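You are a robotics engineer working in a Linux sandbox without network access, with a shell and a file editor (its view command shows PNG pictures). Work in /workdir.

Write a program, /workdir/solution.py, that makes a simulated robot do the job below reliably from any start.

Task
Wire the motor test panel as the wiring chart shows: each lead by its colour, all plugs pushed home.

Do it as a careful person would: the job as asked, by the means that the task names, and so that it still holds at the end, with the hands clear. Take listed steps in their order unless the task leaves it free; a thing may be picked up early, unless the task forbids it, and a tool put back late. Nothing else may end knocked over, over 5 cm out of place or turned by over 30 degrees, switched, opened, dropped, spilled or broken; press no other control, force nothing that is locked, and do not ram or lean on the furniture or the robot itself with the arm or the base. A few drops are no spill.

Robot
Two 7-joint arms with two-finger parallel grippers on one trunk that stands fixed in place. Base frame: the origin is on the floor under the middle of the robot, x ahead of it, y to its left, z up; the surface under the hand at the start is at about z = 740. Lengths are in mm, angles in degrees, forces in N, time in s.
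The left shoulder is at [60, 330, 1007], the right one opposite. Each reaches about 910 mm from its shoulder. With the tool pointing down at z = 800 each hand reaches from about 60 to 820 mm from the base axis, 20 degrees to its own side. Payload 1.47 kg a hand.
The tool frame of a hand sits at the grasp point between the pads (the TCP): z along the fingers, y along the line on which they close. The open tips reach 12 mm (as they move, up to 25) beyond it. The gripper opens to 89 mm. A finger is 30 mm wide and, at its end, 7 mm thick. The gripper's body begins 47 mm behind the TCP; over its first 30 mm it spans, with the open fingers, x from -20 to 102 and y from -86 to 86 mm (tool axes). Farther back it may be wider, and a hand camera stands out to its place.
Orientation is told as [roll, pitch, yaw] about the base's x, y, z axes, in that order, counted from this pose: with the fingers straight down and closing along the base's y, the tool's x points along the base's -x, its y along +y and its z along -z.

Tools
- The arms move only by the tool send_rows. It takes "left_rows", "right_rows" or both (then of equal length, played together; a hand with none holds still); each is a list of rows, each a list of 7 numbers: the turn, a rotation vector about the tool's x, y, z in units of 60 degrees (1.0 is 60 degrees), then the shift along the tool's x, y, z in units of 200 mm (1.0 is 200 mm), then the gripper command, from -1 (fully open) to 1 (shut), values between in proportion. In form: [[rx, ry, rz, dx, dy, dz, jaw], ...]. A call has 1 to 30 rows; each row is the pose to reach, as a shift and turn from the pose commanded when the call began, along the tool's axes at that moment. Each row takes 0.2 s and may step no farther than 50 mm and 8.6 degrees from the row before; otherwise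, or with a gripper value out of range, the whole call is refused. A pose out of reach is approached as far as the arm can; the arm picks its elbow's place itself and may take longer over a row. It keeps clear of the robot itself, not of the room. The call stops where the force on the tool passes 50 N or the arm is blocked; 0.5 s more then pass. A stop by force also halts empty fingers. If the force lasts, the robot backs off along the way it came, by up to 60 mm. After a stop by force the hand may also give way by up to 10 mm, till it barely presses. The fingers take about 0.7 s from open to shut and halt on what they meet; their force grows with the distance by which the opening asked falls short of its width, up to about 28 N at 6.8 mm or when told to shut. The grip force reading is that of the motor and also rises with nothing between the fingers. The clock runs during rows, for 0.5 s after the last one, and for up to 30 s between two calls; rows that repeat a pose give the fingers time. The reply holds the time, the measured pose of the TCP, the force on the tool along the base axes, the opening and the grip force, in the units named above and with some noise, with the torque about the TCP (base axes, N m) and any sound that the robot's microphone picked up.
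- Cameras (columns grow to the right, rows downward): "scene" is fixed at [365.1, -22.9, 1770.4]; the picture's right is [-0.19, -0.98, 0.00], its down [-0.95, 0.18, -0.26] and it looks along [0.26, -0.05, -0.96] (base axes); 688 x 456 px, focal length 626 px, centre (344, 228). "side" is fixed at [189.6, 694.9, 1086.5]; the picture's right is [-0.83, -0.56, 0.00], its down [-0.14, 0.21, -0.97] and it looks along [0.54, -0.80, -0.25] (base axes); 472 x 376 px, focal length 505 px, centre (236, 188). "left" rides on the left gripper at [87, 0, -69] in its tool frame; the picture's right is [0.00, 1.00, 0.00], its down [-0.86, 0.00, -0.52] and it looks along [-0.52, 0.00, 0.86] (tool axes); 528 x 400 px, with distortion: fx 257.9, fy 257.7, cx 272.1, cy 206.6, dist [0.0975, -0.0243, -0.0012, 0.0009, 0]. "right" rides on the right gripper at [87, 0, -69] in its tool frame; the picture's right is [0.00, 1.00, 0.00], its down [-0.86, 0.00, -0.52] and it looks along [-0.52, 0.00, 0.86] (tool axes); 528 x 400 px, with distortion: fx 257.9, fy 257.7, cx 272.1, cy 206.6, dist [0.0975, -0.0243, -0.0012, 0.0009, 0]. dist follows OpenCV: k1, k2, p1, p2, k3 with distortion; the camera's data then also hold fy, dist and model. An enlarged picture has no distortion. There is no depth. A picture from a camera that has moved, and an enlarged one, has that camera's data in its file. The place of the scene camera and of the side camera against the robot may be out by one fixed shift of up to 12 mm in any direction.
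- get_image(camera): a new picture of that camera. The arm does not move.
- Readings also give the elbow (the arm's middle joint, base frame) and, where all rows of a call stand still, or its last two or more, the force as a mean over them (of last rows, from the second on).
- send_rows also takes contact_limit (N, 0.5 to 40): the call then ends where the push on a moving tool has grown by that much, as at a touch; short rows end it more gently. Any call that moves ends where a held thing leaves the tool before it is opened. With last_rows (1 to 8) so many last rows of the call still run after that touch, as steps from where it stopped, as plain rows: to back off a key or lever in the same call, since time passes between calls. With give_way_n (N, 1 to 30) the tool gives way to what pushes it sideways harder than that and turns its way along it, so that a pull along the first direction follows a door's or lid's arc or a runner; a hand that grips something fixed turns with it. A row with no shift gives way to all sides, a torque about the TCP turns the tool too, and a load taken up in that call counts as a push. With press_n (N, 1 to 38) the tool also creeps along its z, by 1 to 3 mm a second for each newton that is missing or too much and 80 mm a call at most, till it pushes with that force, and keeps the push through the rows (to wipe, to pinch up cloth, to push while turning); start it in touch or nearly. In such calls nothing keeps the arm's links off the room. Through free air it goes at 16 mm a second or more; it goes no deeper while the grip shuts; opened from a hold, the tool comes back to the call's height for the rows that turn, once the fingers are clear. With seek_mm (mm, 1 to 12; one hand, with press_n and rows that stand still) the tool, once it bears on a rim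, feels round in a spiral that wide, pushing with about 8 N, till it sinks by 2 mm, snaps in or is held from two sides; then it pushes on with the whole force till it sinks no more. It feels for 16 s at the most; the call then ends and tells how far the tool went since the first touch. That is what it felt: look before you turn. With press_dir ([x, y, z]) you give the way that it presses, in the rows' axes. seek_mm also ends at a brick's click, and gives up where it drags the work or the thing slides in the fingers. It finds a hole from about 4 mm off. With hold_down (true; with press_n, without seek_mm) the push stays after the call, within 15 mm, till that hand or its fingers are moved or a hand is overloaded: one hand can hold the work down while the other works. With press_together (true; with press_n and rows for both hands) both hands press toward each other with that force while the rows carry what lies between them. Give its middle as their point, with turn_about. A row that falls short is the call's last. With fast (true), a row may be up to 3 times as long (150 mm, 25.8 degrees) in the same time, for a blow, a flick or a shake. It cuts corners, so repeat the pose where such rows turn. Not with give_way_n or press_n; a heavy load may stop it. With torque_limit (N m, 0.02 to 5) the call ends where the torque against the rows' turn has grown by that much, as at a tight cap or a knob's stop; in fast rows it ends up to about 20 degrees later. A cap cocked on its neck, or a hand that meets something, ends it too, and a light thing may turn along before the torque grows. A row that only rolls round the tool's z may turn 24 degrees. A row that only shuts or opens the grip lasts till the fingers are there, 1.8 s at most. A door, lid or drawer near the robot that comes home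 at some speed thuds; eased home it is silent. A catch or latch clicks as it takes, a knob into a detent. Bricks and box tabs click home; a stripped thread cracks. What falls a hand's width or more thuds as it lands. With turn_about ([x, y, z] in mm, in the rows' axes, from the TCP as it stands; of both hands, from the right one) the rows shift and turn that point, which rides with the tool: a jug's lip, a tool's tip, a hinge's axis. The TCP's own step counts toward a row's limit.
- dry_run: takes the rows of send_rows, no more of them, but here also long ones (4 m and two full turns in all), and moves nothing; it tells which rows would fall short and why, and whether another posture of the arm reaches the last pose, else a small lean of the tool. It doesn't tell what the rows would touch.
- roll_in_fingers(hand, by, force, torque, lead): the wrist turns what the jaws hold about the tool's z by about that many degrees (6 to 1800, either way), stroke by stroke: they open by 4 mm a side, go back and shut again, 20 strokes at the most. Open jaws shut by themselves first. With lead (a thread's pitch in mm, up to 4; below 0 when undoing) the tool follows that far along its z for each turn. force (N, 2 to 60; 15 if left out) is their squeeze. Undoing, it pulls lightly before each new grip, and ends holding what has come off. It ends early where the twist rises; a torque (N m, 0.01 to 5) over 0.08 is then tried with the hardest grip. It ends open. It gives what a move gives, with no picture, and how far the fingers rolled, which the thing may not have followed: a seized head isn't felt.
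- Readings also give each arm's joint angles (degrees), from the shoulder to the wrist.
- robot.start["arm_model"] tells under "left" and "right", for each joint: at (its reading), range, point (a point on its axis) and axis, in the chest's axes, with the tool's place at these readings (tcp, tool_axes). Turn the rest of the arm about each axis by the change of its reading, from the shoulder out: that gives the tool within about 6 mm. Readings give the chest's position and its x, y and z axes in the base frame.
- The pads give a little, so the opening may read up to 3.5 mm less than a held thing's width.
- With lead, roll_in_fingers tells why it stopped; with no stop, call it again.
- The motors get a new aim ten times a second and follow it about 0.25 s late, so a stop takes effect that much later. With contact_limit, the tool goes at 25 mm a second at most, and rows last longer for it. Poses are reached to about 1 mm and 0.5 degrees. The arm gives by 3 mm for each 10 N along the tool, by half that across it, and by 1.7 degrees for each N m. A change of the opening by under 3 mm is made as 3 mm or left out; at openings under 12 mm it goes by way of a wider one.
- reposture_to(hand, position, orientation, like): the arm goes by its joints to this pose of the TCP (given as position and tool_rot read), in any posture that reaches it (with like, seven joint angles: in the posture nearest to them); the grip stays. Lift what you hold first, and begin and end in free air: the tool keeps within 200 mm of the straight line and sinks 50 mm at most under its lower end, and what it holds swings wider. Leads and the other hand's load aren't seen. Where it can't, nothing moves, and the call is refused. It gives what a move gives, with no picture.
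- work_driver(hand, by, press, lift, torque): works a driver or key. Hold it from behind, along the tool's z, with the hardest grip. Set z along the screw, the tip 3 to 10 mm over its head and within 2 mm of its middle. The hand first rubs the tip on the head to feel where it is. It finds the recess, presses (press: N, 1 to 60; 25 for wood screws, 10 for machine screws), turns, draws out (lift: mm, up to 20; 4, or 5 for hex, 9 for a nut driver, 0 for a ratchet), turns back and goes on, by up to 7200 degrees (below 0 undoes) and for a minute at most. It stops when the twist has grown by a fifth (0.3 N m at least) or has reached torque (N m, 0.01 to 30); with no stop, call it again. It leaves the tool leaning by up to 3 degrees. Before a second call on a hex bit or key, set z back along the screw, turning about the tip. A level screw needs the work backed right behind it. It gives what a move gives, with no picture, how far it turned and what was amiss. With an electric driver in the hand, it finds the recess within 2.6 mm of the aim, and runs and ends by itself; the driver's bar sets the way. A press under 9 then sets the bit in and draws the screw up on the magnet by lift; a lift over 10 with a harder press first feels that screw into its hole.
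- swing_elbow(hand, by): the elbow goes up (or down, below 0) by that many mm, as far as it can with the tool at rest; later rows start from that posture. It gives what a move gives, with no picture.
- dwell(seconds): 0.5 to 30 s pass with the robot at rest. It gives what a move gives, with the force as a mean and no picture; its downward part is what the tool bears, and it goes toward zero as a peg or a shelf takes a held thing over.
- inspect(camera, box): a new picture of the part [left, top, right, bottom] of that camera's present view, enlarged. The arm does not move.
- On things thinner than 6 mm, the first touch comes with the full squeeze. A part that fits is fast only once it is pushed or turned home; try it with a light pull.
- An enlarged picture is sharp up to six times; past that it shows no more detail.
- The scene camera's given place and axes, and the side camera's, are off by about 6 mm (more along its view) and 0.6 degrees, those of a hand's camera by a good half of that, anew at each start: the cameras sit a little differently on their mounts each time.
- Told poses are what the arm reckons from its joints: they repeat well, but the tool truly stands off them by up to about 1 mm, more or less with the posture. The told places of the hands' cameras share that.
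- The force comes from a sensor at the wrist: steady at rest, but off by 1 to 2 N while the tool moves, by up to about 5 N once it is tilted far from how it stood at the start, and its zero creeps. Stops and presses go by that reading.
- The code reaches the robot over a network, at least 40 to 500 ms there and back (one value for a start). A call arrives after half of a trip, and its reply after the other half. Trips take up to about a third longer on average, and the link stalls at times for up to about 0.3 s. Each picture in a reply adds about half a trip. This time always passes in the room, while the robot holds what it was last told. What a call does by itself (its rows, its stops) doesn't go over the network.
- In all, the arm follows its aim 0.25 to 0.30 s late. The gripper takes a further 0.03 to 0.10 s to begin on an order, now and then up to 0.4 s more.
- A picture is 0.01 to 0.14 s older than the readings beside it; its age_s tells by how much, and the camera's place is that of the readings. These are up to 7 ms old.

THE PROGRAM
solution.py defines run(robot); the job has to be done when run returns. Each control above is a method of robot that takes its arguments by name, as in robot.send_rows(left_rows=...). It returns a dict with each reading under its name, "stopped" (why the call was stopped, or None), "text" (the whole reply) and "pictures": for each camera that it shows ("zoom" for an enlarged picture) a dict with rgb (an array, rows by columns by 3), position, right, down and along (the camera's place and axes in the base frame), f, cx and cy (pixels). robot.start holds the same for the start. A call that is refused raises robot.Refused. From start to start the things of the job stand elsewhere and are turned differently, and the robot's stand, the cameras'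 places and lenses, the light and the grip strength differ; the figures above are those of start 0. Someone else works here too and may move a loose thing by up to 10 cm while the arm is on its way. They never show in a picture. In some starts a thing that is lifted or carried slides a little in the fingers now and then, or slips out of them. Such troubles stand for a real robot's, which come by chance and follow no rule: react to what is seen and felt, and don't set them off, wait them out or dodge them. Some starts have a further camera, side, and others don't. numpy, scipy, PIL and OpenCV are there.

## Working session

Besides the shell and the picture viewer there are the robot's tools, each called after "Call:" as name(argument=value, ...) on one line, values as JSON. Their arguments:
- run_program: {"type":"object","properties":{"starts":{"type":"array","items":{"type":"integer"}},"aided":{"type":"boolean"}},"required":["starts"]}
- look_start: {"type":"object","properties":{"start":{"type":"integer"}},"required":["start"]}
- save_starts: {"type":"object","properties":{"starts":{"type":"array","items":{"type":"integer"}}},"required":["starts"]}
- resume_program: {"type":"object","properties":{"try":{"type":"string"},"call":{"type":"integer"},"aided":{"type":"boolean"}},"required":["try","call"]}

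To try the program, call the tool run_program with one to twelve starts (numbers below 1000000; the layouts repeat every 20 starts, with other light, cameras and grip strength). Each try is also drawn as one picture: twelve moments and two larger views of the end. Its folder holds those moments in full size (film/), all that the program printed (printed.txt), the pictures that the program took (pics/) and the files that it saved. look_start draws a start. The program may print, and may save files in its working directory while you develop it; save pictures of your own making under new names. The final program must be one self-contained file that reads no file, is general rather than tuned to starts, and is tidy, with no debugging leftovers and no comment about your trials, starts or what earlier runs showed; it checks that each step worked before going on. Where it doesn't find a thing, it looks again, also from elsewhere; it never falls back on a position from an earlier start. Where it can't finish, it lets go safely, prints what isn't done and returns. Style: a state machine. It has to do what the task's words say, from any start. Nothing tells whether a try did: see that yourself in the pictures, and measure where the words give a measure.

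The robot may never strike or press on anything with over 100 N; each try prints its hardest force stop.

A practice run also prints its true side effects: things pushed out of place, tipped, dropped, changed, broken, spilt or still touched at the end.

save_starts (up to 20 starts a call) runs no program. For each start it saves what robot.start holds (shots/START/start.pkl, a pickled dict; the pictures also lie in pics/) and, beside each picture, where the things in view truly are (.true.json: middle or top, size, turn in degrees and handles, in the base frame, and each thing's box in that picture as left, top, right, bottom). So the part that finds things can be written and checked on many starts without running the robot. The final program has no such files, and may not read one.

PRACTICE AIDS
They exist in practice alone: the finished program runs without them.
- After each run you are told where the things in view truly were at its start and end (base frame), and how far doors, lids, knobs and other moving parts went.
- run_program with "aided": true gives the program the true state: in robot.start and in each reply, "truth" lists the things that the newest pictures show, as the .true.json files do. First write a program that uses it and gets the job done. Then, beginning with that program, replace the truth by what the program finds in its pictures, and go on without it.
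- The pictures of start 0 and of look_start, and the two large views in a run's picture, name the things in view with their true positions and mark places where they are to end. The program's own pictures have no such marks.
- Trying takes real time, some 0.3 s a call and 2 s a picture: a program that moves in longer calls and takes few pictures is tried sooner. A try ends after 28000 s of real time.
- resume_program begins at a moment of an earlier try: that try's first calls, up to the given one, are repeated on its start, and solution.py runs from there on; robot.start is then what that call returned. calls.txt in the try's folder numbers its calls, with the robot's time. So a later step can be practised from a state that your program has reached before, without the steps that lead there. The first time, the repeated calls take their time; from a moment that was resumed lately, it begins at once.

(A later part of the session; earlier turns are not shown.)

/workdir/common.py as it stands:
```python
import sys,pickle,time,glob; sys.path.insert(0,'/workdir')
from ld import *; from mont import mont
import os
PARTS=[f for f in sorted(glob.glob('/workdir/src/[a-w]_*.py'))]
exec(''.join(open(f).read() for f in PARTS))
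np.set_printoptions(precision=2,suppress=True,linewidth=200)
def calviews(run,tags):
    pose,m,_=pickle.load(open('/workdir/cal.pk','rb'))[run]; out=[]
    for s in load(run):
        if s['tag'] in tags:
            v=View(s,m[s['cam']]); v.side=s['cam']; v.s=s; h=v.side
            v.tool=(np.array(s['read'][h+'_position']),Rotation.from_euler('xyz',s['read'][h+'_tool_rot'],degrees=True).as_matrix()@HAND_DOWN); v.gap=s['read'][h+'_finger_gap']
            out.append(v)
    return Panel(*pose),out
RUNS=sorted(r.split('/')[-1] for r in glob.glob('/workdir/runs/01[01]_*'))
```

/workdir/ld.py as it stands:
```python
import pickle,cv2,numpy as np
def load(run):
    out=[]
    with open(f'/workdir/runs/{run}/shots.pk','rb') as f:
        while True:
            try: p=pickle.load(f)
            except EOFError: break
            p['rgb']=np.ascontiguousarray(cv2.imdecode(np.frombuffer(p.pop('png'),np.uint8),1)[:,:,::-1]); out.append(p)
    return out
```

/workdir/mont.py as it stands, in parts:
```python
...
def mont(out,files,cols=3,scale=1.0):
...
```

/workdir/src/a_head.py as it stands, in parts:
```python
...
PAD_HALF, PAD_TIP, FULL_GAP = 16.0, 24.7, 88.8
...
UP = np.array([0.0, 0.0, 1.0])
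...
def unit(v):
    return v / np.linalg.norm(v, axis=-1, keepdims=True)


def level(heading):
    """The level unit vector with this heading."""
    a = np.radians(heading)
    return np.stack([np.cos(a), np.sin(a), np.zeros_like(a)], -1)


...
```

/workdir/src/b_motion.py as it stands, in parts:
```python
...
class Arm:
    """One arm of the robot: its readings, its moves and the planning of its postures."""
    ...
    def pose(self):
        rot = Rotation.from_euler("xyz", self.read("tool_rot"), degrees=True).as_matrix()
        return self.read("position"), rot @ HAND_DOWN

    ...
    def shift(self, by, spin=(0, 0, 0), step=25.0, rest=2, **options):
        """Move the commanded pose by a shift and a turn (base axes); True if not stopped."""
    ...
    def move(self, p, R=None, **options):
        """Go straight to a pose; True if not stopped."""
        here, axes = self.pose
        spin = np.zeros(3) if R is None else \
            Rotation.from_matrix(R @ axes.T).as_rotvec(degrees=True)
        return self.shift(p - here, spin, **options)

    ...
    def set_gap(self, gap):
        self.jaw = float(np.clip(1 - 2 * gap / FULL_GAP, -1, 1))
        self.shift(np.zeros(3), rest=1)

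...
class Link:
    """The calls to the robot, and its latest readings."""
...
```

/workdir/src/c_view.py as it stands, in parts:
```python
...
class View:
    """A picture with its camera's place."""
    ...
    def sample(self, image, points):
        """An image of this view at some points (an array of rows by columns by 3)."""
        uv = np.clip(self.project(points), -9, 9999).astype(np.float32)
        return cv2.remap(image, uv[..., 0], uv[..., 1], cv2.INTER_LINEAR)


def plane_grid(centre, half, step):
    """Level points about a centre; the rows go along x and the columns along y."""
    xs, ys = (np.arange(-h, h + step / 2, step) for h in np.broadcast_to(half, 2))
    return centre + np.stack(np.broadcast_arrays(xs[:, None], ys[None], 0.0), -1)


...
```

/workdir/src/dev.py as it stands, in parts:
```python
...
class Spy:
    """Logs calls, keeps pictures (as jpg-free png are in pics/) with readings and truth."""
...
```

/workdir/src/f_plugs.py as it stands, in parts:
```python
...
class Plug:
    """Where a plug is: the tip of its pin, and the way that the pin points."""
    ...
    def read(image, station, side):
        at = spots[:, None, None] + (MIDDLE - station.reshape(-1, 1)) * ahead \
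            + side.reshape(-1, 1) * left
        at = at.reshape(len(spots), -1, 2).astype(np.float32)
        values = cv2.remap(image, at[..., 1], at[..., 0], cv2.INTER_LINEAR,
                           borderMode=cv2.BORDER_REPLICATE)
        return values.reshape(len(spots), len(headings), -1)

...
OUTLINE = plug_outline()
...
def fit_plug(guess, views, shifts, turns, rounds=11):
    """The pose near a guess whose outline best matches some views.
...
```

View /workdir/v/m.png

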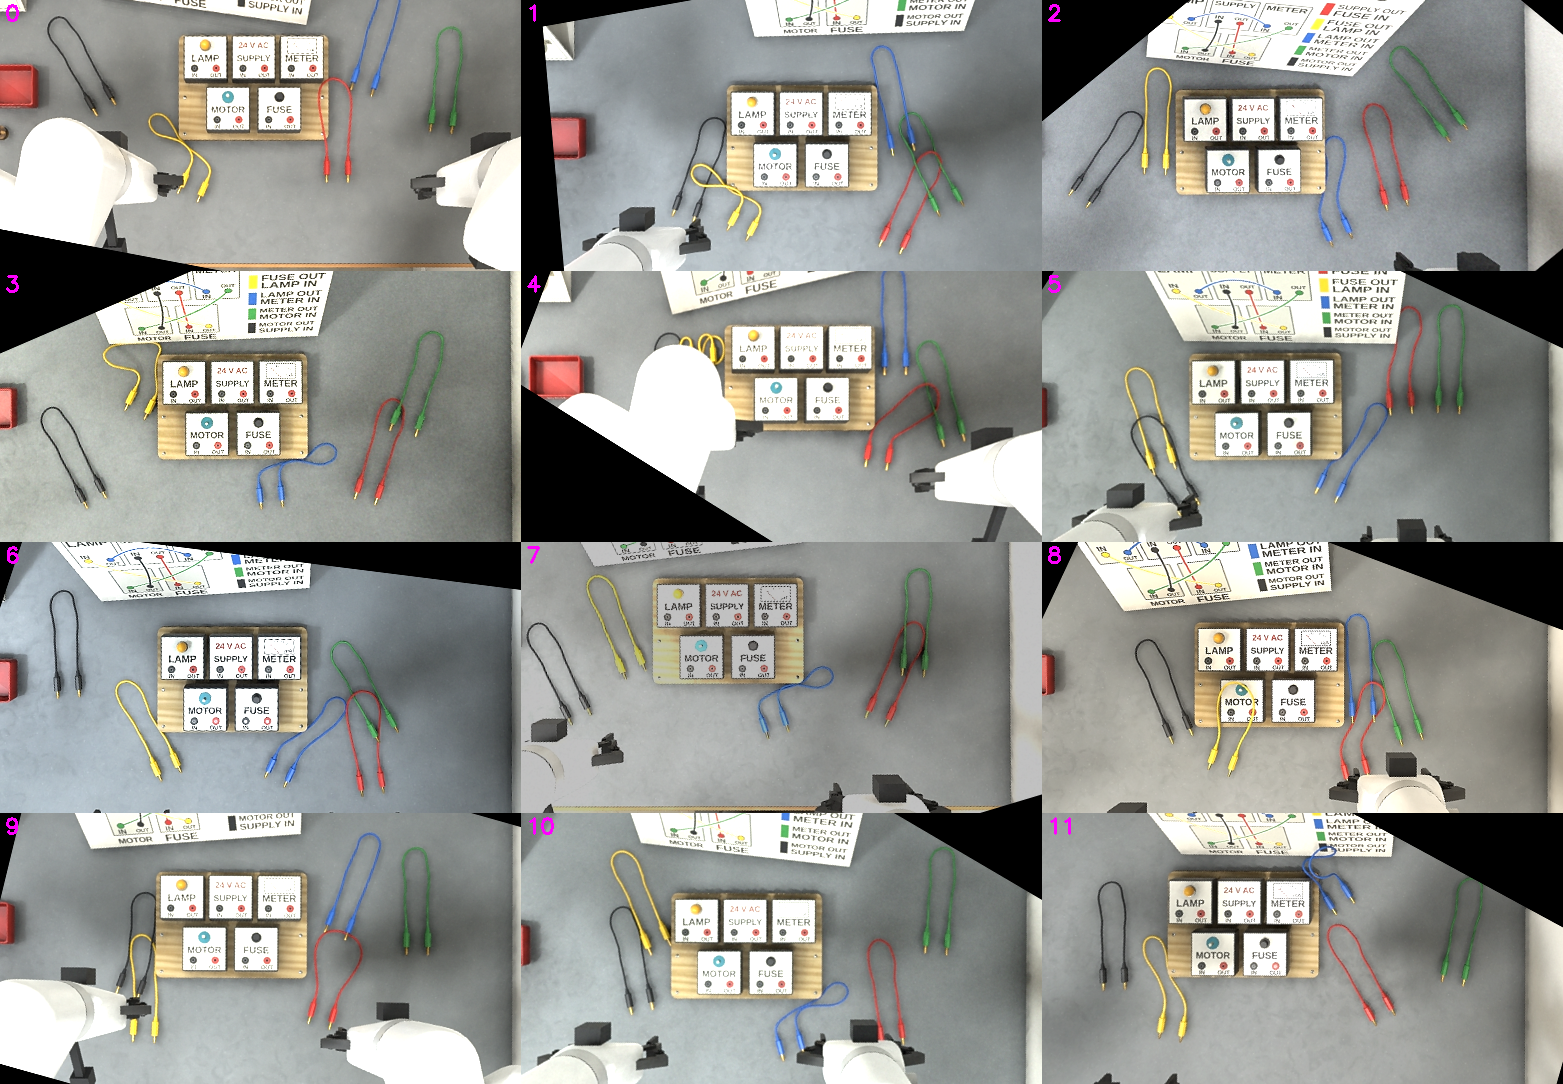

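View /workdir/v/m2.png

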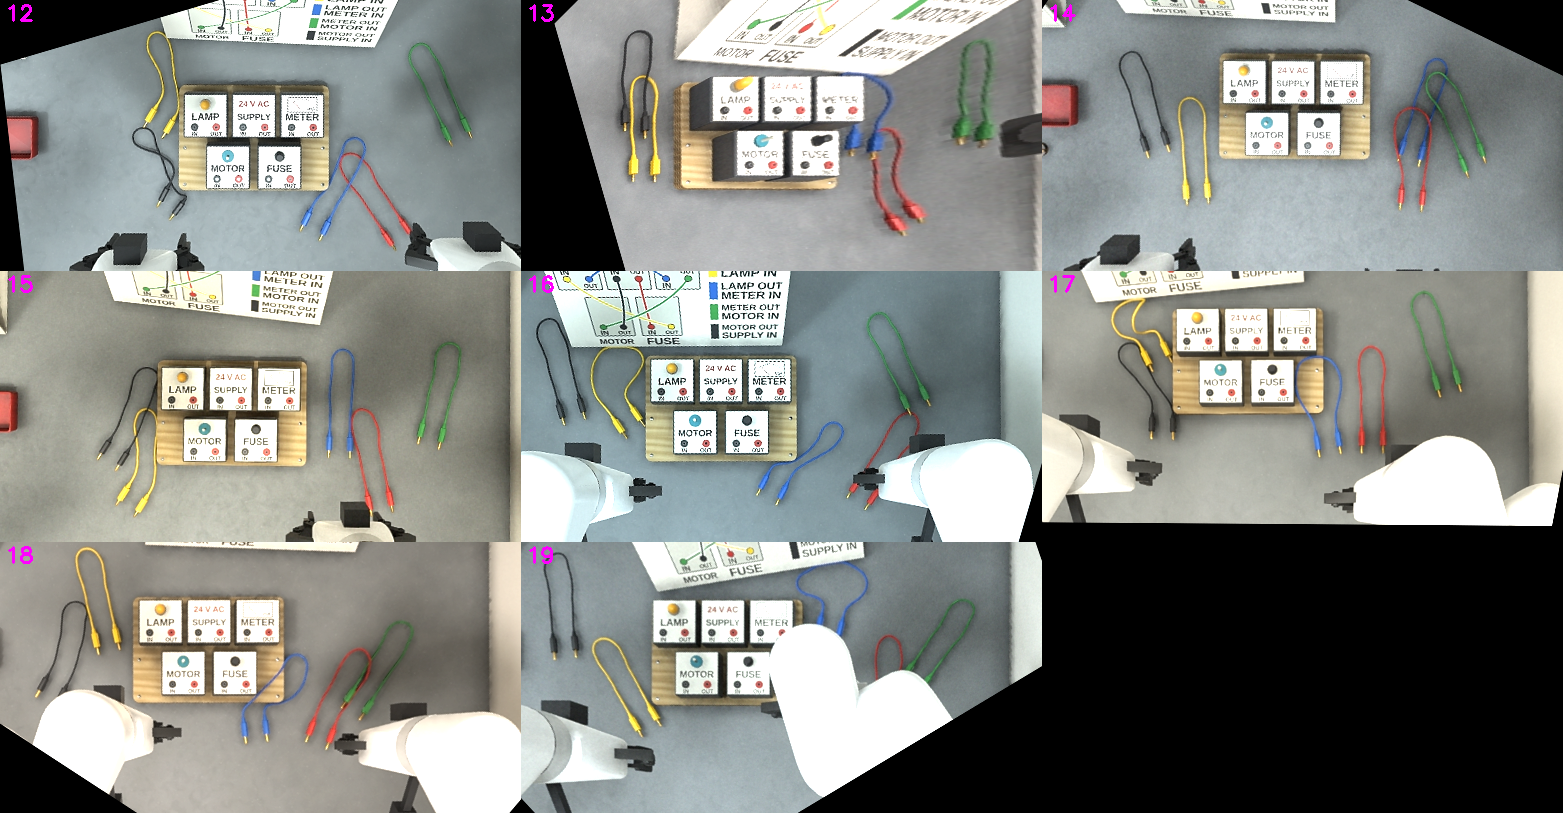

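```bash
cd /workdir && cat runs/013_start9/printed.txt | cut -c1-170 | grep -v "^-- .*\(PLAN\|CHOOSE\|CARRY\|PUSH\|RELEASE\|LAY\)" | grep -v "probe\|refit\|  gap\|carry cost\|push\|down\|hole" | sed 's/Grasp(angle=//; s/station=//; s/flipped=//; s/array//' | uniq | sed -n '18,92p'
```

```text
   hold 0.84 tip [10.4 -0.5 50. ] angle 37.0 side 0.2 at [540.4  -8.4 837.2] h176 p-89 err [2.4 0.6 0.2] tilt 1
   snapped True free True at [540.   -9.2 796.2] h-180 p-90 err [ 0.  -0.2  0.2] tilt 1
-- 208s #131 FIND blue METER IN
   spot 0.76 fit 0.82 at [ 610.7 -211.6  745.4] h156 p1 err [-0.3  0.4 -0.6] tilt 90
   spot 0.75 fit 0.81 at [ 624.6 -175.6  745.5] h159 p1 err [ 0.6  0.4 -0.5] tilt 90
   plan right 90, 29.5, False, gap=26.0, cost=0.0) cost 6.7 [ 613.4 -212.9  745.4] 156 -> (([ 544.9, -189.9,  745.8]), 120)
-- 213s #139 TAKE blue METER IN
   hold 0.85 tip [29.3 -0.3 24.2] angle 89.5 side 0.1 at [ 611.7 -212.3  788.9] h156 p-0 err [ 1.7 -0.3 -2.1] tilt 90
   laid 0.84 moved [-0.1  0.7 -1.1] at [ 543.2 -186.6  744.7] h121 p1 err [ 0.2 -0.6 -1.3] tilt 90
   plan right 35, 29.5, False, gap=26.0, cost=0.0) cost 1.5 [ 544.8 -189.2  744.6] 121 -> None
-- 248s #158 TAKE blue METER IN
   hold 0.84 tip [ 7.2 -0.4 51.9] angle 36.8 side -0.2 at [ 542.4 -185.4  787.9] h121 p3 err [-0.6  0.6 -2.1] tilt 90
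-- 278s #173 ENTER blue METER IN
   hold 0.65 tip [ 7.4 -0.5 52.5] angle 36.9 side -0.6 at [640.  -52.6 836.5] h-12 p-90 err [-1.   3.4 -0.5] tilt 2
   snapped True free True at [640.4 -52.9 796.2] h-180 p-90 err [0.4 0.1 0.2] tilt 1
-- 317s #199 FIND blue LAMP OUT
   spot 0.86 fit 0.86 at [ 631.9 -145.   741.2] h-46 p-15 err [ 2.9  1.  -7.8] tilt 73
   plan right 90, 10, True, gap=26.0, cost=0.0) cost 9.0 [ 629.9 -142.9  741.9] -46 -> (([ 474.9, -189.8,  745.8]), 180)
-- 322s #206 TAKE blue LAMP OUT
-- 348s #218 FIND blue LAMP OUT
   spot 0.88 fit 0.86 at [ 629.2 -146.   744.6] h-45 p-16 err [ 0.2 -0.  -4.4] tilt 73
   plan right 90, 10, True, gap=26.0, cost=0.0) cost 7.6 [ 627.2 -144.   745.4] -45 -> (([ 474.9, -189.8,  745.8]), 180)
-- 351s #225 TAKE blue LAMP OUT
-- 372s #235 FIND blue LAMP OUT
   spot 0.83 fit 0.86 at [ 629.2 -146.2  744.7] h-45 p-16 err [ 0.2 -0.2 -4.3] tilt 73
   plan right 90, 10, True, gap=26.0, cost=0.0) cost 7.6 [ 627.1 -144.1  745.6] -45 -> (([ 474.9, -189.8,  745.8]), 180)
-- 375s #242 TAKE blue LAMP OUT
-- 395s #252 FIND blue LAMP OUT
   spot 0.87 fit 0.86 at [ 629.3 -146.1  744.2] h-45 p-16 err [ 0.3 -0.1 -4.8] tilt 73
   plan right 90, 10, True, gap=26.0, cost=0.0) cost 7.6 [ 627.2 -144.1  745. ] -45 -> (([ 474.9, -189.8,  745.8]), 180)
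-- 398s #259 TAKE blue LAMP OUT
-- 418s #269 FIND blue LAMP OUT
   spot 0.82 fit 0.86 at [ 629.2 -146.   744.6] h-45 p-16 err [ 0.2 -0.  -4.4] tilt 73
   plan right 90, 10, True, gap=26.0, cost=0.0) cost 7.6 [ 627.2 -144.   745.5] -45 -> (([ 474.9, -189.8,  745.8]), 180)
-- 421s #276 TAKE blue LAMP OUT
-- 442s #286 FIND blue LAMP OUT
   spot 0.82 fit 0.86 at [ 629.3 -146.   744.6] h-45 p-16 err [ 0.3  0.  -4.4] tilt 73
   plan right 90, 10, True, gap=26.0, cost=0.0) cost 7.6 [ 627.3 -143.9  745.4] -45 -> (([ 474.9, -189.8,  745.8]), 180)
-- 445s #293 TAKE blue LAMP OUT
-- 465s #303 FIND blue LAMP OUT
   spot 0.80 fit 0.86 at [ 629.2 -146.   744.5] h-45 p-16 err [ 0.2  0.  -4.5] tilt 73
   plan right 90, 10, True, gap=26.0, cost=0.0) cost 7.6 [ 627.1 -143.9  745.4] -45 -> (([ 474.9, -189.8,  745.8]), 180)
-- 468s #310 TAKE blue LAMP OUT
-- 488s #320 FIND blue LAMP OUT
-- 488s #320 FIND black SUPPLY IN
   spot 0.82 fit 0.68 at [498.5 240.8 745.1] h160 p0 err [-0.5 -0.2 -0.9] tilt 90
   spot 0.56 fit 0.34 at [548.1 181.9 744.5] h-15 p1 err [ 63.1 -18.1  -1.5] tilt 90
   spot 0.55 fit 0.24 at [ 512.8 -104.8  754.8] h43 p24 err [  27.8 -304.8    8.8] tilt 90
   spot 0.52 fit 0.70 at [484.2 200.3 745. ] h160 p1 err [-0.8  0.3 -1. ] tilt 90
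   plan left 42, 29.5, False, gap=26.0, cost=1.2) cost 2.3 [501.3 239.7 745.1] 160 -> None
-- 493s #330 TAKE black SUPPLY IN
   hold 0.71 tip [12.3 -0.6 51. ] angle 41.8 side -0.5 at [499.  240.6 789.3] h161 p1 err [ 0.  -0.4 -1.7] tilt 90
-- 530s #346 ENTER black SUPPLY IN
   hold 0.65 tip [12.5 -0.  51. ] angle 43.7 side -0.5 at [641.3  40.6 836.8] h125 p-88 err [ 2.3 -1.4 -0.2] tilt 1
   snapped True free True at [639.9  41.5 795.8] h-180 p-90 err [-0.1  0.5 -0.2] tilt 1
-- 565s #369 FIND black MOTOR OUT
   spot 0.71 fit 0.80 at [485.4 187.1 744.5] h172 p2 err [ 0.4  0.1 -1.5] tilt 90
   plan left 90, 29.5, False, gap=26.0, cost=0.0) cost 6.3 [488.4 186.6 744.5] 172 -> (([405.4,  55.4, 745.8]), 120)
-- 569s #376 TAKE black MOTOR OUT
   hold 0.85 tip [28.2 -0.  28.6] angle 86.0 side 0.1 at [487.5 187.1 788.3] h172 p-1 err [ 2.5  0.1 -1.7] tilt 90
   laid 0.00 moved [ 3.3 -5.2  0.4] at [407.3  52.9 746.1] h117 p-2 err [10.3 -1.1  0.1] tilt 90
-- 609s #396 FIND black MOTOR OUT
   spot 0.69 fit 0.82 at [398.   54.6 745.4] h149 p1 err [ 1.   0.6 -0.6] tilt 90
   plan left 90, 29.5, True, gap=26.0, cost=0.0) cost 6.4 [400.5  53.1 745.4] 149 -> (([405.2, -49.6, 745.8]), -120)
-- 613s #403 TAKE black MOTOR OUT
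   hold 0.76 tip [-30.4  -0.2  23. ] angle -89.6 side -0.4 at [395.1  57.2 789.5] h149 p-1 err [-1.9  2.2 -1.5] tilt 90
   laid 0.81 moved [ 2.5  4.7 -0.9] at [405.2 -46.6 744.9] h-148 p-1 err [ 0.2 -0.6 -1.1] tilt 90
   plan left 90, 29.5, True, gap=26.0, cost=0.0) cost 5.9 [407.7 -45.  744.9] -148 -> (([405.2, -14.6, 745.8]), 120)
-- 648s #422 TAKE black MOTOR OUT
   hold 0.75 tip [-30.   -0.7  22.8] angle -88.8 side -0.1 at [403.3 -46.7 789.3] h-148 p-1 err [-1.7 -0.7 -1.7] tilt 90
   laid 0.85 moved [ 0.1 -3.1 -1.7] at [402.9 -15.9 744.1] h145 p0 err [-0.1  1.1 -1.9] tilt 90
   plan left 90, 29.5, True, gap=26.0, cost=0.0) cost 5.6 [405.3 -17.7 744.1] 145 -> (([405.2, -49.6, 745.8]), -120)
-- 679s #441 TAKE black MOTOR OUT
   hold 0.74 tip [-30.9  -0.6  22.9] angle -90.5 side -0.1 at [401.3 -14.2 788.2] h145 p0 err [-1.7  2.8 -2.8] tilt 90
   laid 0.00 moved [ 3.5  6.8 -0.3] at [406.9 -45.2 745.4] h-128 p-1 err [-0.1 -0.2 -0.6] tilt 90
```

```bash
cd /workdir && cat > t6.py <<'E'
from common import *
ims=[]
for r,ns in ((0,(211,532)),(9,(205,))):
  S=load(f'013_start{r}')
  print([(s['n'],s['tag'][:2]) for s in S if s['cam']=='scene'])
  for n in ns:
    s=min([s for s in S if s['n']>=n],key=lambda s:s['n'])
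    im=s['rgb'][:,:,::-1].copy(); cv2.putText(im,f"{r}:{s['n']}",(5,20),0,0.7,(255,0,255),2); ims.append(im)
for r,k in ((0,2),(0,5),(9,2),(9,3),(1,1),(7,2)):
  s=[s for s in load(f'013_start{r}') if s['cam']=='scene'][k]
  v=View(s); g=plane_grid(np.array([560.,-40,760]),(200,264),1.0)[::-1,::-1]
  im=v.sample(v.rgb,g)[:,:,::-1].copy(); cv2.putText(im,f"{r}:{s['n']}",(5,20),0,0.7,(255,0,255),2); ims.append(im)
mont('v/m.png',ims,3,0.9)
E
python3 t6.py
```

```text
[(89, 'RE'), (137, 'RE'), (205, 'RE'), (319, 'RE'), (391, 'RE'), (527, 'RE'), (616, 'RE'), (738, 'RE'), (819, 'RE')]
[(85, 'RE'), (131, 'RE'), (199, 'RE'), (369, 'RE'), (548, 'RE'), (636, 'RE'), (718, 'RE')]
```

View /workdir/v/m.png

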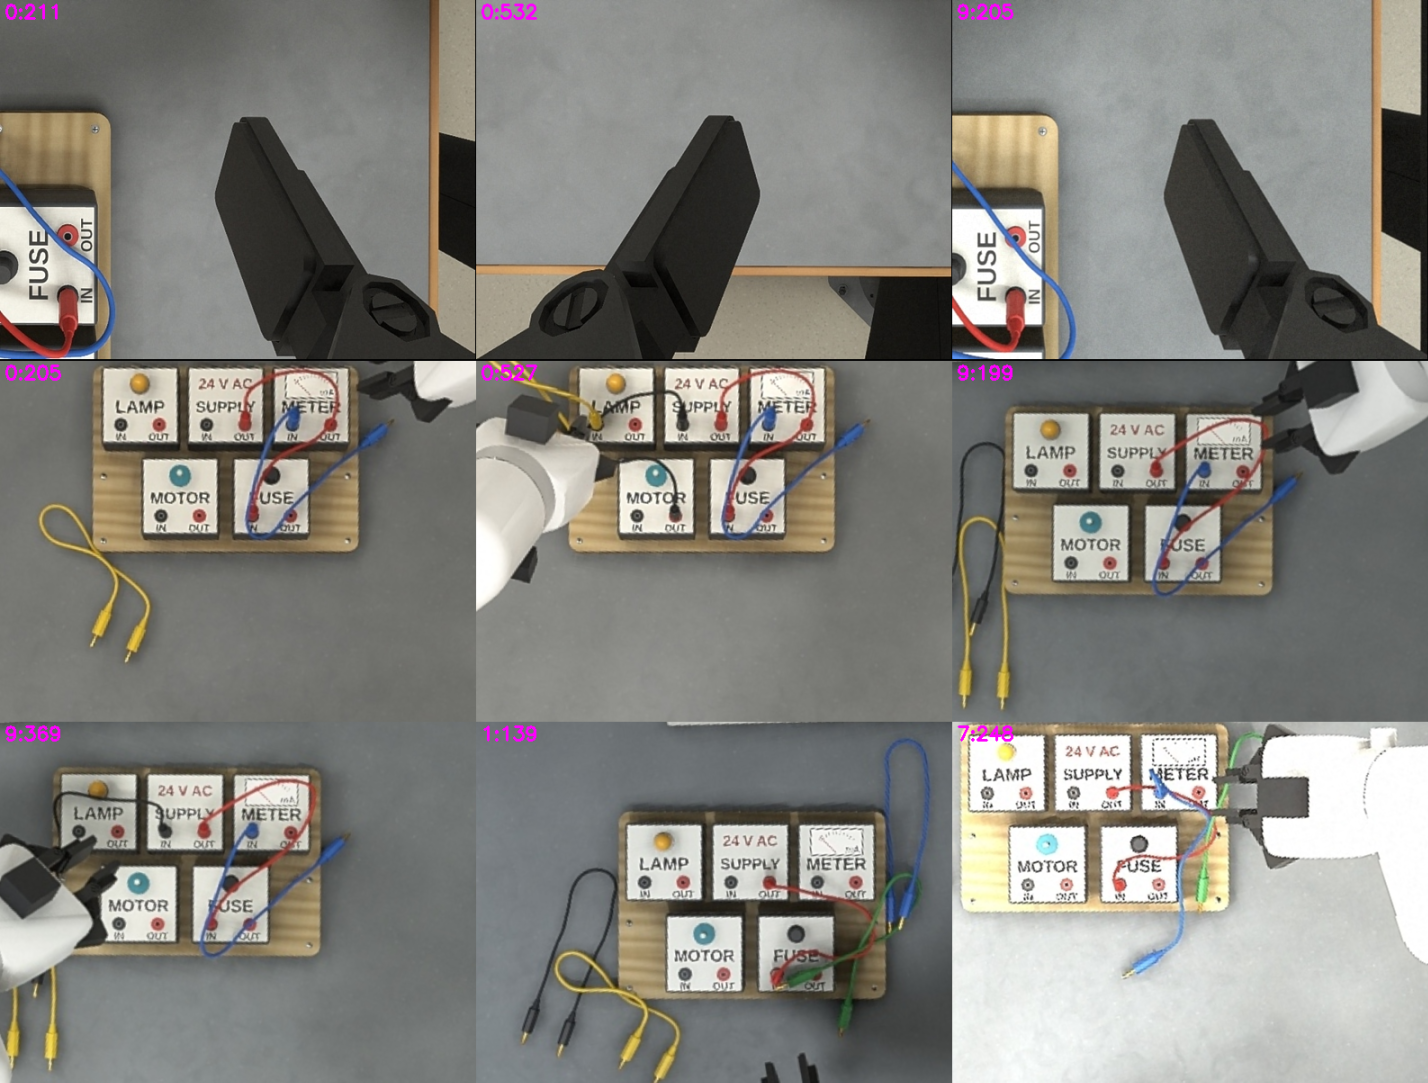

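```bash
cd /workdir && for k in 9:712,717 7:241,246 1:132,137 0:520,525; do f=runs/013_start${k%%:*}; r=${k##*:}; echo $f; awk -v a=${r%%,*} -v b=${r##*,} '$1>=a&&$1<=b' $f/log.txt | cut -c1-130; done; sed -n '1,3p;712,716p' runs/013_start9/calls.txt | cut -c1-200; awk '$1>=628&&$1<=634' runs/013_start9/log.txt | cut -c1-130; grep -A32 "#210 ENTER" runs/013_start7/printed.txt | grep "push\|probe"
```

```text
runs/013_start9
712 t=1104.4 send r [639.9, -119.2, 813.6] [0.9, -43.4, 89.5] F[0.9 0.4 2.5] g11.5 q[13 38 -6 96 60 58 59] el[ 279 -287 1204]  
713 t=1105.8 send r [639.9, -119.2, 813.6] [0.9, -43.3, 89.4] F[2.4 0.7 0.1] g11.5 q[13 38 -6 96 60 58 59] el[ 279 -287 1204]  
714 t=1107.1 send r [639.0, -118.1, 813.1] [1.6, -43.5, 88.9] F[ 0.1 -0.1 -0.4] g23.6 q[13 39 -6 96 60 58 59] el[ 279 -287 1203]  
715 t=1110.4 send r [639.8, -149.3, 846.3] [1.6, -43.5, 88.9] F[-0.8 -0.1 -0.4] g23.6 q[10 35 -8 96 57 62 60] el[ 268 -299 1218] {
716 inspect {'camera': 'right', 'box': [181, 151, 358, 285]} [RELEASE]
717 t=1116.2 send r [639.8, -177.2, 944.7] [1.6, -43.5, 88.9] F[-0.9 -0.  -0.1] g23.6 q[  8  27 -10  93  51  72  68] el[ 237 -313 
runs/013_start7
241 t=345.2 send r [688.5, -25.9, 815.6] [-1.3, -35.8, 90.4] F[8.2 4.  5.6] g11.5 q[10 49 11 79 36 47 83] el[ 309 -277 1162]  ['ha
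242 t=346.4 send r [688.9, -25.9, 815.6] [-0.9, -35.6, 90.3] F[5.5 2.5 4. ] g11.5 q[10 49 11 78 35 48 83] el[ 309 -277 1161]  ['ha
243 t=347.6 send r [689.0, -25.9, 815.7] [-0.7, -35.5, 90.2] F[4.  1.8 2.1] g11.5 q[10 49 11 78 35 48 84] el[ 310 -277 1160]  ['ha
244 t=349.7 send r [689.0, -25.9, 816.0] [-0.7, -35.5, 90.2] F[0.4 0.2 0.4] g22.3 q[10 49 11 78 35 48 84] el[ 310 -277 1160]  ['ha
245 t=352.5 send r [687.2, -50.9, 850.5] [-0.3, -35.4, 90.3] F[ 0.5 -0.2 -0.5] g22.3 q[ 8 44 10 80 35 52 84] el[ 299 -288 1180] {'
246 inspect {'camera': 'right', 'box': [179, 157, 351, 288]} [RELEASE]
runs/013_start1
132 t=193.7 send r [467.8, -115.5, 815.7] [0.6, -37.6, 14.4] F[4.5 4.4 1.1] g12.6 q[ -59   43   83  147 -117   41  -81] el[ 210 -4
133 t=195.0 send r [467.8, -115.5, 815.8] [0.5, -37.5, 14.4] F[2.4 3.1 1.9] g12.6 q[ -59   43   83  147 -117   41  -81] el[ 210 -4
134 t=196.3 send r [467.9, -115.3, 815.9] [0.4, -37.2, 14.4] F[0.9 1.2 0.6] g12.6 q[ -59   43   83  146 -116   41  -81] el[ 210 -4
135 t=197.6 send r [467.8, -115.4, 815.9] [0.4, -37.2, 14.4] F[ 0.1  0.4 -0.1] g23.3 q[ -59   43   83  146 -116   41  -81] el[ 210
136 t=200.7 send r [440.9, -122.6, 851.7] [0.4, -37.2, 14.4] F[ 0.2  0.1 -0.3] g22.9 q[ -72   40   98  152 -107   39  -86] el[ 164
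137 inspect {'camera': 'right', 'box': [184, 156, 356, 286]} [RELEASE]
runs/013_start0
520 t=789.0 send l [673.0, 89.5, 818.1] [1.4, -36.0, -16.1] F[ 5.6 -1.9  2. ] g11.5 q[ -19   44   43  105  -90   23 -109] el[ 289 
521 t=790.4 send l [673.3, 89.5, 818.3] [1.3, -35.6, -16.0] F[ 3.  -1.7  1.5] g11.5 q[ -19   44   43  105  -88   24 -110] el[ 290 
522 t=791.7 send l [673.4, 89.4, 818.3] [1.4, -35.4, -16.0] F[ 2.8 -1.4  0.4] g11.5 q[ -19   44   43  105  -88   24 -110] el[ 290 
523 t=793.1 send l [673.5, 90.0, 817.8] [1.5, -35.4, -16.0] F[ 1.9 -0.2 -0.7] g23.5 q[ -19   44   43  105  -88   24 -110] el[ 290 
524 t=796.2 send l [648.6, 96.2, 854.4] [1.5, -35.4, -16.0] F[ 1.7  0.  -1.1] g23.5 q[ -24   36   48  112  -83   24 -112] el[ 260 
525 inspect {'camera': 'left', 'box': [187, 146, 366, 281]} [RELEASE]
1 0.2 s get_image
2 0.6 s get_image
3 4.0 s reposture_to
712 1104.4 s send_rows
713 1105.8 s send_rows
714 1107.1 s send_rows
715 1110.4 s send_rows
716 1110.6 s inspect
628 t=974.1 send l [519.2, -62.5, 815.1] [0.4, -43.3, 29.7] F[ 2.8 -2.8  2.6] g12.4 q[ 28  41  33  98 -74  69 -53] el[ 247  200 11
629 t=975.5 send l [519.3, -62.7, 815.2] [0.8, -43.2, 29.6] F[ 1.3 -1.3  2.2] g12.4 q[ 28  41  33  98 -74  69 -53] el[ 247  200 11
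630 t=976.9 send l [519.4, -62.7, 815.2] [0.8, -43.2, 29.6] F[ 1.8 -1.7  0.9] g12.4 q[ 28  41  33  98 -73  69 -53] el[ 247  200 11
631 t=978.3 send l [519.5, -62.8, 815.3] [1.1, -43.1, 29.5] F[ 0.7 -0.5  0.1] g12.4 q[ 28  41  33  98 -73  70 -53] el[ 248  199 11
632 t=979.7 send l [519.7, -61.9, 815.6] [1.1, -43.1, 29.5] F[-0.  -0.1 -0.5] g22.8 q[ 28  41  33  98 -73  69 -53] el[ 248  200 11
633 t=982.7 send l [493.2, -78.5, 848.7] [1.1, -43.1, 29.5] F[-0.1  0.2 -0.7] g22.8 q[ 30  38  35  98 -70  73 -54] el[ 231  199 12
634 inspect {'camera': 'left', 'box': [181, 145, 362, 282]} [RELEASE]
   probe 0 0: at [ 0.5  0.1 -1. ] F [-0.9 -0.3  2.8]
   probe 0 0: at [ 0.2  0.6 -4.9] F [0.5 1.1 2.7]
   push 4.9 F [0.5 1.1 2.7] 
   push 5.4 F [-0.1  0.8  4.7] 
   push 6.1 F [-1.6 -0.3  6.8] 
   push 6.9 F [-1.2 -0.1  8.4] 
   push 8.0 F [-0.3  0.4  8.9] 
   push 8.0 F [-1.5 -0.4 11.6] 
   push 8.1 F [-2.4 -0.9 14. ] 
   push 8.1 F [-2.3 -0.8 15.9] 
   push 8.2 F [-2.  -0.6 17.9] 
   push 8.3 F [-1.   0.7 19.6] 
   push 13.7 F [ 1.7  2.7 16.1] 
   push 15.0 F [-0.5  1.8 17. ] 
   push 15.4 F [-0.6  0.7 19.2] 
   push 16.0 F [-1.9  0.  21.6] 
   push 16.2 F [-3.7 -1.  24.6] 
   push 16.3 F [-0.5  0.6 25.1] 
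   push 16.7 F [-2.7 -1.5 28.9] 
   push 16.7 F [-2.1 -0.3 30.7] 
   push 16.7 F [-1.7 -0.  32.8] 
   push 16.9 F [-3.1 -0.8 35.3] 
   push 16.9 F [-0.7 -0.5 36.9] 
   push 16.9 F [-1.6 -0.  39.3] 
   push 17.0 F [-3.3 -0.9 42.1] 
```

```bash
cd /workdir && cat > src/x_seat.py <<'E'
import pickle
def run(robot):
    st=dict(robot.start); m=pickle.load(open('/workdir/shots/0/start.pkl','rb'))
    robot=Spy(robot); link=Link(robot)
    side=min(('left','right'),key=lambda s:st[s+'_position'][2])
    link.last={**st,'arm_model':m['arm_model']}
    arm=Arm(link,side); arm.jaw=1-2*23/FULL_GAP
    r=robot.get_image(camera=side); p,R=arm.pose
    def plug():
        r=robot.inspect(camera=side,box=[160,120,400,302])
        return min([t for t in r['truth'] if 'plug' in t['name']],key=lambda t:np.linalg.norm(np.array(t['centre'])-p))
    t=plug(); print(t['name'],t['centre'])
    sh=np.array([*t['centre'][:2],813.0])
    corner=np.array([16,0,24.7])
    arm.move(sh+UP*7-R@corner,R,step=5); print('corner',arm.pose[0]+arm.pose[1]@corner-sh, arm.force); plug()
    f0=arm.force
    arm.set_gap(0); print('gap',arm.gap,arm.force-f0); plug(); link.heard=''
    for k in range(22):
        f=arm.force-f0; print(k,arm.pose[0]+arm.pose[1]@corner-sh,f,arm.gap,link.heard)
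        if f[2]>38: break
        arm.shift([*0.35*f[:2],-3])
    print(plug()['centre'])
    for _ in range(5):
        f=arm.force-f0
        if np.linalg.norm(f)<3: break
        arm.shift(f*[0.25,0.25,0.45],step=6)
    arm.set_gap(23); arm.shift(-20*R[:,2]); print(plug()['centre'])
E
cat src/a_head.py src/b_motion.py src/c_view.py src/dev.py src/x_seat.py > solution.py
```

```text
(no output)
```

Call:
resume_program(try="013_start7", call=244, aided=true)

```text
start 7: the program ran to its end; ended at 391 s after 37 calls; force stops 1, the hardest at 58 N; side effects: blue patch lead is still touched; picture: runs/014_start7/film.png
truly, at the start (base frame, mm): red lead middle [605.0, -280.0, 743.0]; red plug middle [511.0, -214.0, 746.0], turned -114.0 degrees; red plug middle [493.0, -254.0, 746.0], turned -114.0 degrees; yellow lead middle [702.0, 309.0, 743.0]; yellow plug middle [590.0, 286.0, 746.0], turned -67.0 degrees; yellow plug middle [606.0, 246.0, 746.0], turned -67.0 degrees; blue lead middle [548.0, -66.0, 743.0]; blue plug middle [471.0, -1.0, 746.0], turned -71.0 degrees; blue plug middle [484.0, -42.0, 746.0], turned -71.0 degrees; green lead middle [708.0, -310.0, 743.0]; green plug middle [597.0, -280.0, 746.0], turned -94.0 degrees; green plug middle [594.0, -322.0, 746.0], turned -95.0 degrees; black lead middle [607.0, 428.0, 743.0]; black plug middle [497.0, 396.0, 746.0], turned -63.0 degrees; black plug middle [517.0, 358.0, 746.0], turned -63.0 degrees; melted brown coupler middle [572.0, 580.0, 747.0], turned -90.0 degrees
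truly, at the end (base frame, mm): red lead middle [651.0, 0.0, 803.0]; red plug middle [690.0, 49.0, 796.0], turned -98.0 degrees; red plug middle [590.0, 41.0, 796.0], turned 46.0 degrees; yellow lead middle [702.0, 309.0, 743.0]; yellow plug middle [590.0, 286.0, 746.0], turned -67.0 degrees; yellow plug middle [606.0, 246.0, 746.0], turned -67.0 degrees; blue lead middle [640.0, -20.0, 798.0]; blue plug middle [504.0, 18.0, 746.0], turned 23.0 degrees; blue plug middle [690.0, -3.0, 799.0], turned 25.0 degrees; green lead middle [693.0, -120.0, 762.0]; green plug middle [581.0, -49.0, 761.0], turned -77.0 degrees; green plug middle [635.0, -260.0, 746.0], turned -29.0 degrees; black lead middle [607.0, 428.0, 743.0]; black plug middle [497.0, 396.0, 746.0], turned -63.0 degrees; black plug middle [517.0, 358.0, 746.0], turned -63.0 degrees; wiring chart middle [911.0, 140.0, 873.0], turned -84.0 degrees
blue plug [690.0, -3.0, 798.0]
corner [-1.6  0.7  4.3] [ 0.1 -1.1 -1.8]
gap 7.2 [1.5 0.7 0.9]
0 [-1.1  0.6  4.4] [1.5 0.7 0.9] 7.2 
1 [-0.9  0.8  4.3] [ 0.  -1.1  5.4] 7.2 
2 [-0.4  1.1  4.3] [-1.3 -0.8  8.9] 7.2 
3 [-0.3  1.4  4.3] [-2.  -1.4 12.2] 7.2 
4 [-0.1  1.4  4.2] [-1.9 -1.3 15.2] 7.2 
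5 [0.2 1.3 3.8] [-1.3 -0.3 17.4] 7.2 
6 [0.1 1.2 2.7] [-1.2 -1.3 19.5] 7.2 heard: snap
7 [0.2 1.2 2.7] [-2.7 -1.8 22.7] 7.2 heard: snap
8 [-0.3  1.5  1.2] [-1.4  0.  23.9] 7.9 heard: snap
9 [-0.   1.6  1.1] [-1.6 -0.3 27.4] 7.9 heard: snap
10 [-0.5  2.3  1. ] [-2.5 -0.9 31.4] 7.6 heard: snap
11 [-0.4  2.3  1. ] [-1.6 -0.6  5.7] 7.6 heard: snap
12 [-0.4  2.3  1.1] [-1.4 -0.6  8.8] 7.6 heard: snap
13 [-0.3  2.4  1.1] [-3.  -1.5 12.4] 7.6 heard: snap
14 [-0.2  2.5  1.1] [-2.9 -1.6 15.5] 7.6 heard: snap
15 [-0.3  2.5  1. ] [-1.6 -0.9 18.2] 7.6 heard: snap
16 [-0.2  2.5  1. ] [-2.8 -0.8 21.7] 7.6 heard: snap
17 [-0.   2.6  0.9] [-2.7 -1.6 25. ] 7.6 heard: snap
18 [-0.1  3.   0.8] [-2.5 -0.5 27.7] 7.6 heard: snap
19 [-0.1  3.   0.8] [-2.5 -0.9 31.3] 7.6 heard: snap
20 [-0.2  3.   0.8] [-2.8 -1.  34.2] 7.6 heard: snap
21 [-0.3  3.   0.7] [-3.  -0.9 37.2] 7.6 heard: snap
[690.0, -2.0, 796.0]
[690.0, -3.0, 799.0]
```

```bash
cd /workdir && cut -c1-260 runs/014_start7/log.txt | sed -n '16,20p;29,38p'; cat > t6.py <<'E'
from common import *
import sys
ims=[]
for r in sys.argv[1:]:
  for s in load(r)[1:]:
    im=s['rgb'][:,:,::-1].copy(); cv2.putText(im,f"{r}:{s['n']}",(5,20),0,0.7,(255,0,255),2); ims.append(im)
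mont('v/m.png',ims,3,0.9)
E
python3 t6.py 014_start7
```

```text
16 t=366.6 send r [688.7, -2.6, 843.4] [-1.9, -36.6, 91.2] F[-2.4 -2.  29.6] g7.6 q[11 48 12 77 35 48 86] el[ 304 -270 1167]  ['hardest press of base, trunk or arm so far: 38 N', 'stops so far: 8, the hardest at 58 N', 'stopped in row 3 (right hand): the force
17 t=367.8 send r [688.7, -2.6, 843.4] [-2.1, -36.6, 91.3] F[-1.6 -1.7  3.9] g7.6 q[11 48 12 77 35 48 85] el[ 304 -270 1167]  ['hardest press of base, trunk or arm so far: 38 N', 'stops so far: 8, the hardest at 58 N']
18 t=369.1 send r [688.6, -2.6, 843.4] [-2.4, -36.7, 91.5] F[-1.3 -1.7  7. ] g7.6 q[11 47 12 77 36 48 85] el[ 303 -271 1168]  ['hardest press of base, trunk or arm so far: 38 N', 'stops so far: 8, the hardest at 58 N']
19 t=370.3 send r [688.7, -2.6, 843.4] [-2.4, -36.8, 91.5] F[-2.9 -2.6 10.6] g7.6 q[11 47 12 77 36 48 85] el[ 304 -271 1167]  ['hardest press of base, trunk or arm so far: 38 N', 'stops so far: 8, the hardest at 58 N']
20 t=371.5 send r [688.7, -2.6, 843.4] [-2.7, -36.9, 91.7] F[-2.8 -2.8 13.7] g7.6 q[11 47 12 77 36 47 85] el[ 303 -271 1168]  ['hardest press of base, trunk or arm so far: 38 N', 'stops so far: 8, the hardest at 58 N']
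29 inspect {'camera': 'right', 'box': [160, 120, 400, 302]} []
30 t=383.0 send r [686.6, -3.0, 842.9] [-4.6, -37.5, 92.6] F[ 8.6  3.9 15.9] g7.6 q[10 46 13 80 37 45 82] el[ 300 -274 1173]  ['hardest press of base, trunk or arm so far: 38 N', 'stops so far: 8, the hardest at 58 N']
31 t=384.4 send r [686.9, -2.8, 843.0] [-3.7, -37.2, 92.2] F[7.9 2.4 8.8] g7.6 q[11 46 12 79 37 46 83] el[ 301 -272 1172]  ['hardest press of base, trunk or arm so far: 38 N', 'stops so far: 8, the hardest at 58 N']
32 t=385.6 send r [687.1, -2.6, 843.0] [-3.3, -37.0, 91.9] F[6.8 1.9 4.5] g7.6 q[11 47 12 79 36 46 84] el[ 302 -272 1171]  ['hardest press of base, trunk or arm so far: 38 N', 'stops so far: 8, the hardest at 58 N']
33 t=386.8 send r [687.4, -2.7, 844.5] [-2.7, -36.8, 91.6] F[3.4 0.4 3.8] g7.6 q[11 47 12 78 36 47 85] el[ 302 -271 1170]  ['hardest press of base, trunk or arm so far: 38 N', 'stops so far: 8, the hardest at 58 N']
34 t=388.1 send r [687.5, -2.6, 844.5] [-2.6, -36.7, 91.5] F[4.3 0.1 1.1] g7.6 q[11 47 12 78 36 47 85] el[ 302 -271 1170]  ['hardest press of base, trunk or arm so far: 38 N', 'stops so far: 8, the hardest at 58 N']
35 t=389.3 send r [685.4, -2.2, 842.3] [-2.0, -36.6, 91.1] F[ 1.6 -0.4 -0.1] g23.2 q[11 47 12 78 36 48 85] el[ 302 -270 1170]  ['hardest press of base, trunk or arm so far: 38 N', 'stops so far: 8, the hardest at 58 N']
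36 t=390.5 send r [685.4, -14.3, 858.8] [-2.0, -36.6, 91.1] F[ 0.8 -0.7 -0.9] g23.2 q[10 45 11 79 36 49 85] el[ 297 -276 1179]  ['hardest press of base, trunk or arm so far: 38 N', 'stops so far: 8, the hardest at 58 N']
37 inspect {'camera': 'right', 'box': [160, 120, 400, 302]} []
```

View /workdir/v/m.png

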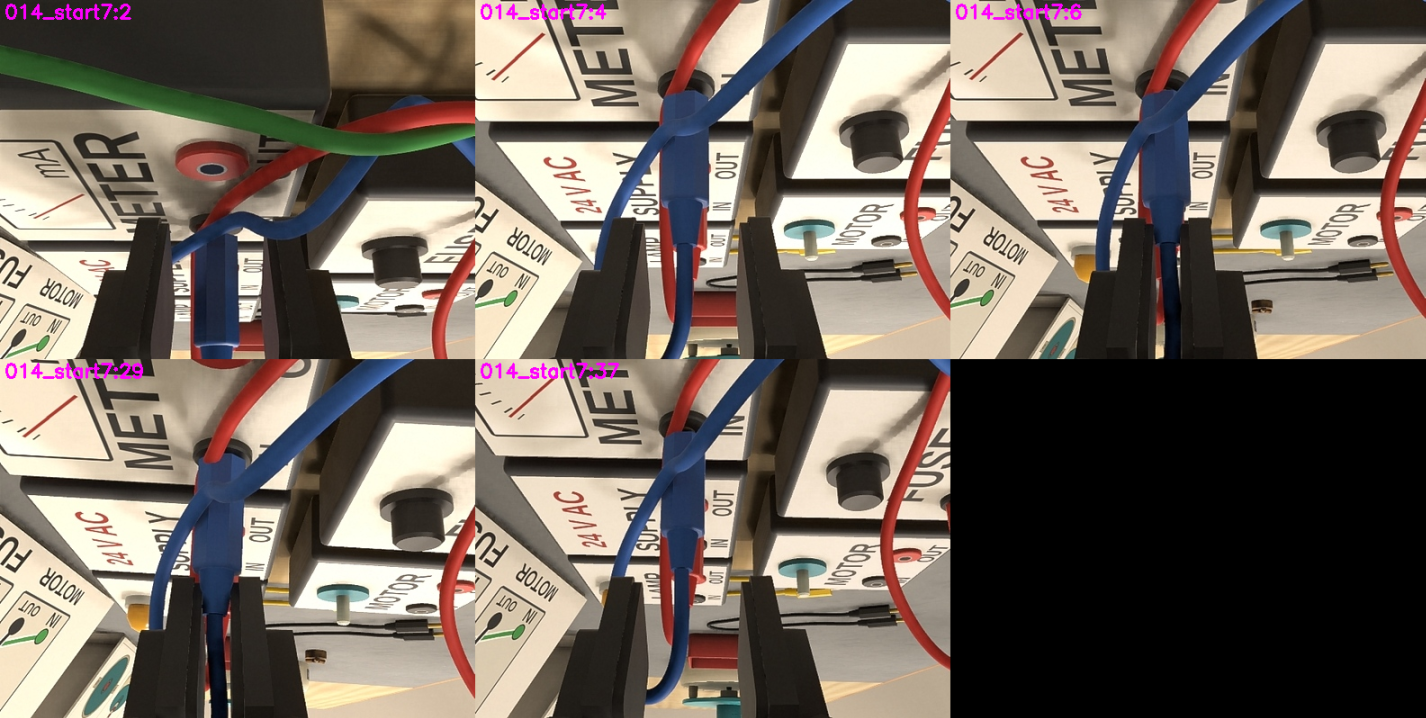

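```bash
cd /workdir && cat > t8.py <<'E'
from common import *
import re,sys
from multiprocessing import Pool
def mounts(run):
    t=open(f'runs/{run}/printed.txt').read().split('\n')[1]
    a=re.findall(r'array\(\[(.*?)\]\)',t); return {s:np.array([float(x) for x in m.split(',')]) for s,m in zip(('left','right'),a)}
cases=[]
for r in (0,1,7,9):
    run=f'013_start{r}'; M=mounts(run); txt=open(f'runs/{run}/printed.txt').read().split('\n')
    S=load(run); 
    cur=None
    for l in txt:
        m=re.match(r'-- \d+s #(\d+) (\w+) (\w+)',l)
        if m: cur=(int(m[1]),m[2],m[3]); k=0
        m=re.match(r'   (hold|refit) .* at \[(.*?)\] h(-?\d+) p(-?\d+) err \[(.*?)\] tilt (\d+)',l)
        if m:
            s=[s for s in S if s['n']>cur[0]][k]; k+=1
            at=np.array(m[2].split(),float); h,p=float(m[3]),np.radians(float(m[4])); ax=level(h)*np.cos(p)+UP*np.sin(p)
            truth=at-np.array(m[5].split(),float)
            cases.append((run,s['n'],cur[1]+m[1],cur[2],s['cam'],View(s,M[s['cam']]),Plug(cur[2],at+26.5*ax,ax),truth))
O=OUTLINE.copy()
def f(c):
    out=[]
    for ins,insw in ((0,0),(0.3,0),(0.3,0.2),(0.5,0.3)):
        OUTLINE[:]=O; OUTLINE[:,0]+=ins*O[:,3]; OUTLINE[:,1]-=insw*O[:,4]
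        v,g=c[5],c[6]; sight=unit(g.middle-v.place); side=unit(np.cross(sight,g.axis))
        p=fit_plug(g,[v],[sight*4,side,np.cross(side,sight)*1.5],[side*3,sight*1.5],13)
        out.append((p.at(26.5)-c[7])@sight)
    return out
with Pool(8) as P: R=np.array(P.map(f,cases))
for key in (2,3,4,0):
    for val in sorted({c[key] for c in cases}):
        m=np.array([c[key]==val for c in cases]); print(val,m.sum(),np.median(R[m],0),R[m].std(0))
E
nproc; OMP_NUM_THREADS=1 python3 t8.py
```

```text
2
ENTERhold 21 [3.05 2.21 1.3  0.22] [1.47 1.61 1.54 1.75]
TAKEhold 40 [3.37 1.94 1.85 1.49] [2.38 2.86 2.5  2.6 ]
TAKErefit 49 [ 3.38  1.71  0.86 -0.27] [1.77 1.88 1.65 1.62]
black 23 [3.78 2.55 2.53 0.93] [2.01 2.5  1.96 2.1 ]
blue 22 [3.89 2.16 1.46 0.35] [1.34 1.56 1.39 1.57]
green 19 [ 3.88  2.15  0.86 -0.7 ] [1.98 2.28 2.1  2.17]
red 26 [ 1.82 -0.   -0.54 -1.69] [1.42 1.57 1.57 1.7 ]
yellow 20 [3.52 2.6  1.57 0.65] [2.18 2.38 2.19 2.35]
left 42 [3.84 2.57 2.34 0.95] [2.13 2.52 2.11 2.28]
right 68 [ 2.79  1.07  0.69 -0.74] [1.78 1.92 1.82 1.91]
013_start0 46 [3.06 1.84 1.12 0.18] [1.72 1.91 1.9  2.05]
013_start1 6 [ 2.51  0.81  0.33 -0.96] [1.1  1.15 1.34 1.42]
013_start7 13 [ 2.48  0.95  0.96 -0.33] [2.64 2.93 2.62 2.81]
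013_start9 45 [3.78 2.12 1.42 0.27] [2.02 2.46 2.01 2.1 ]
```

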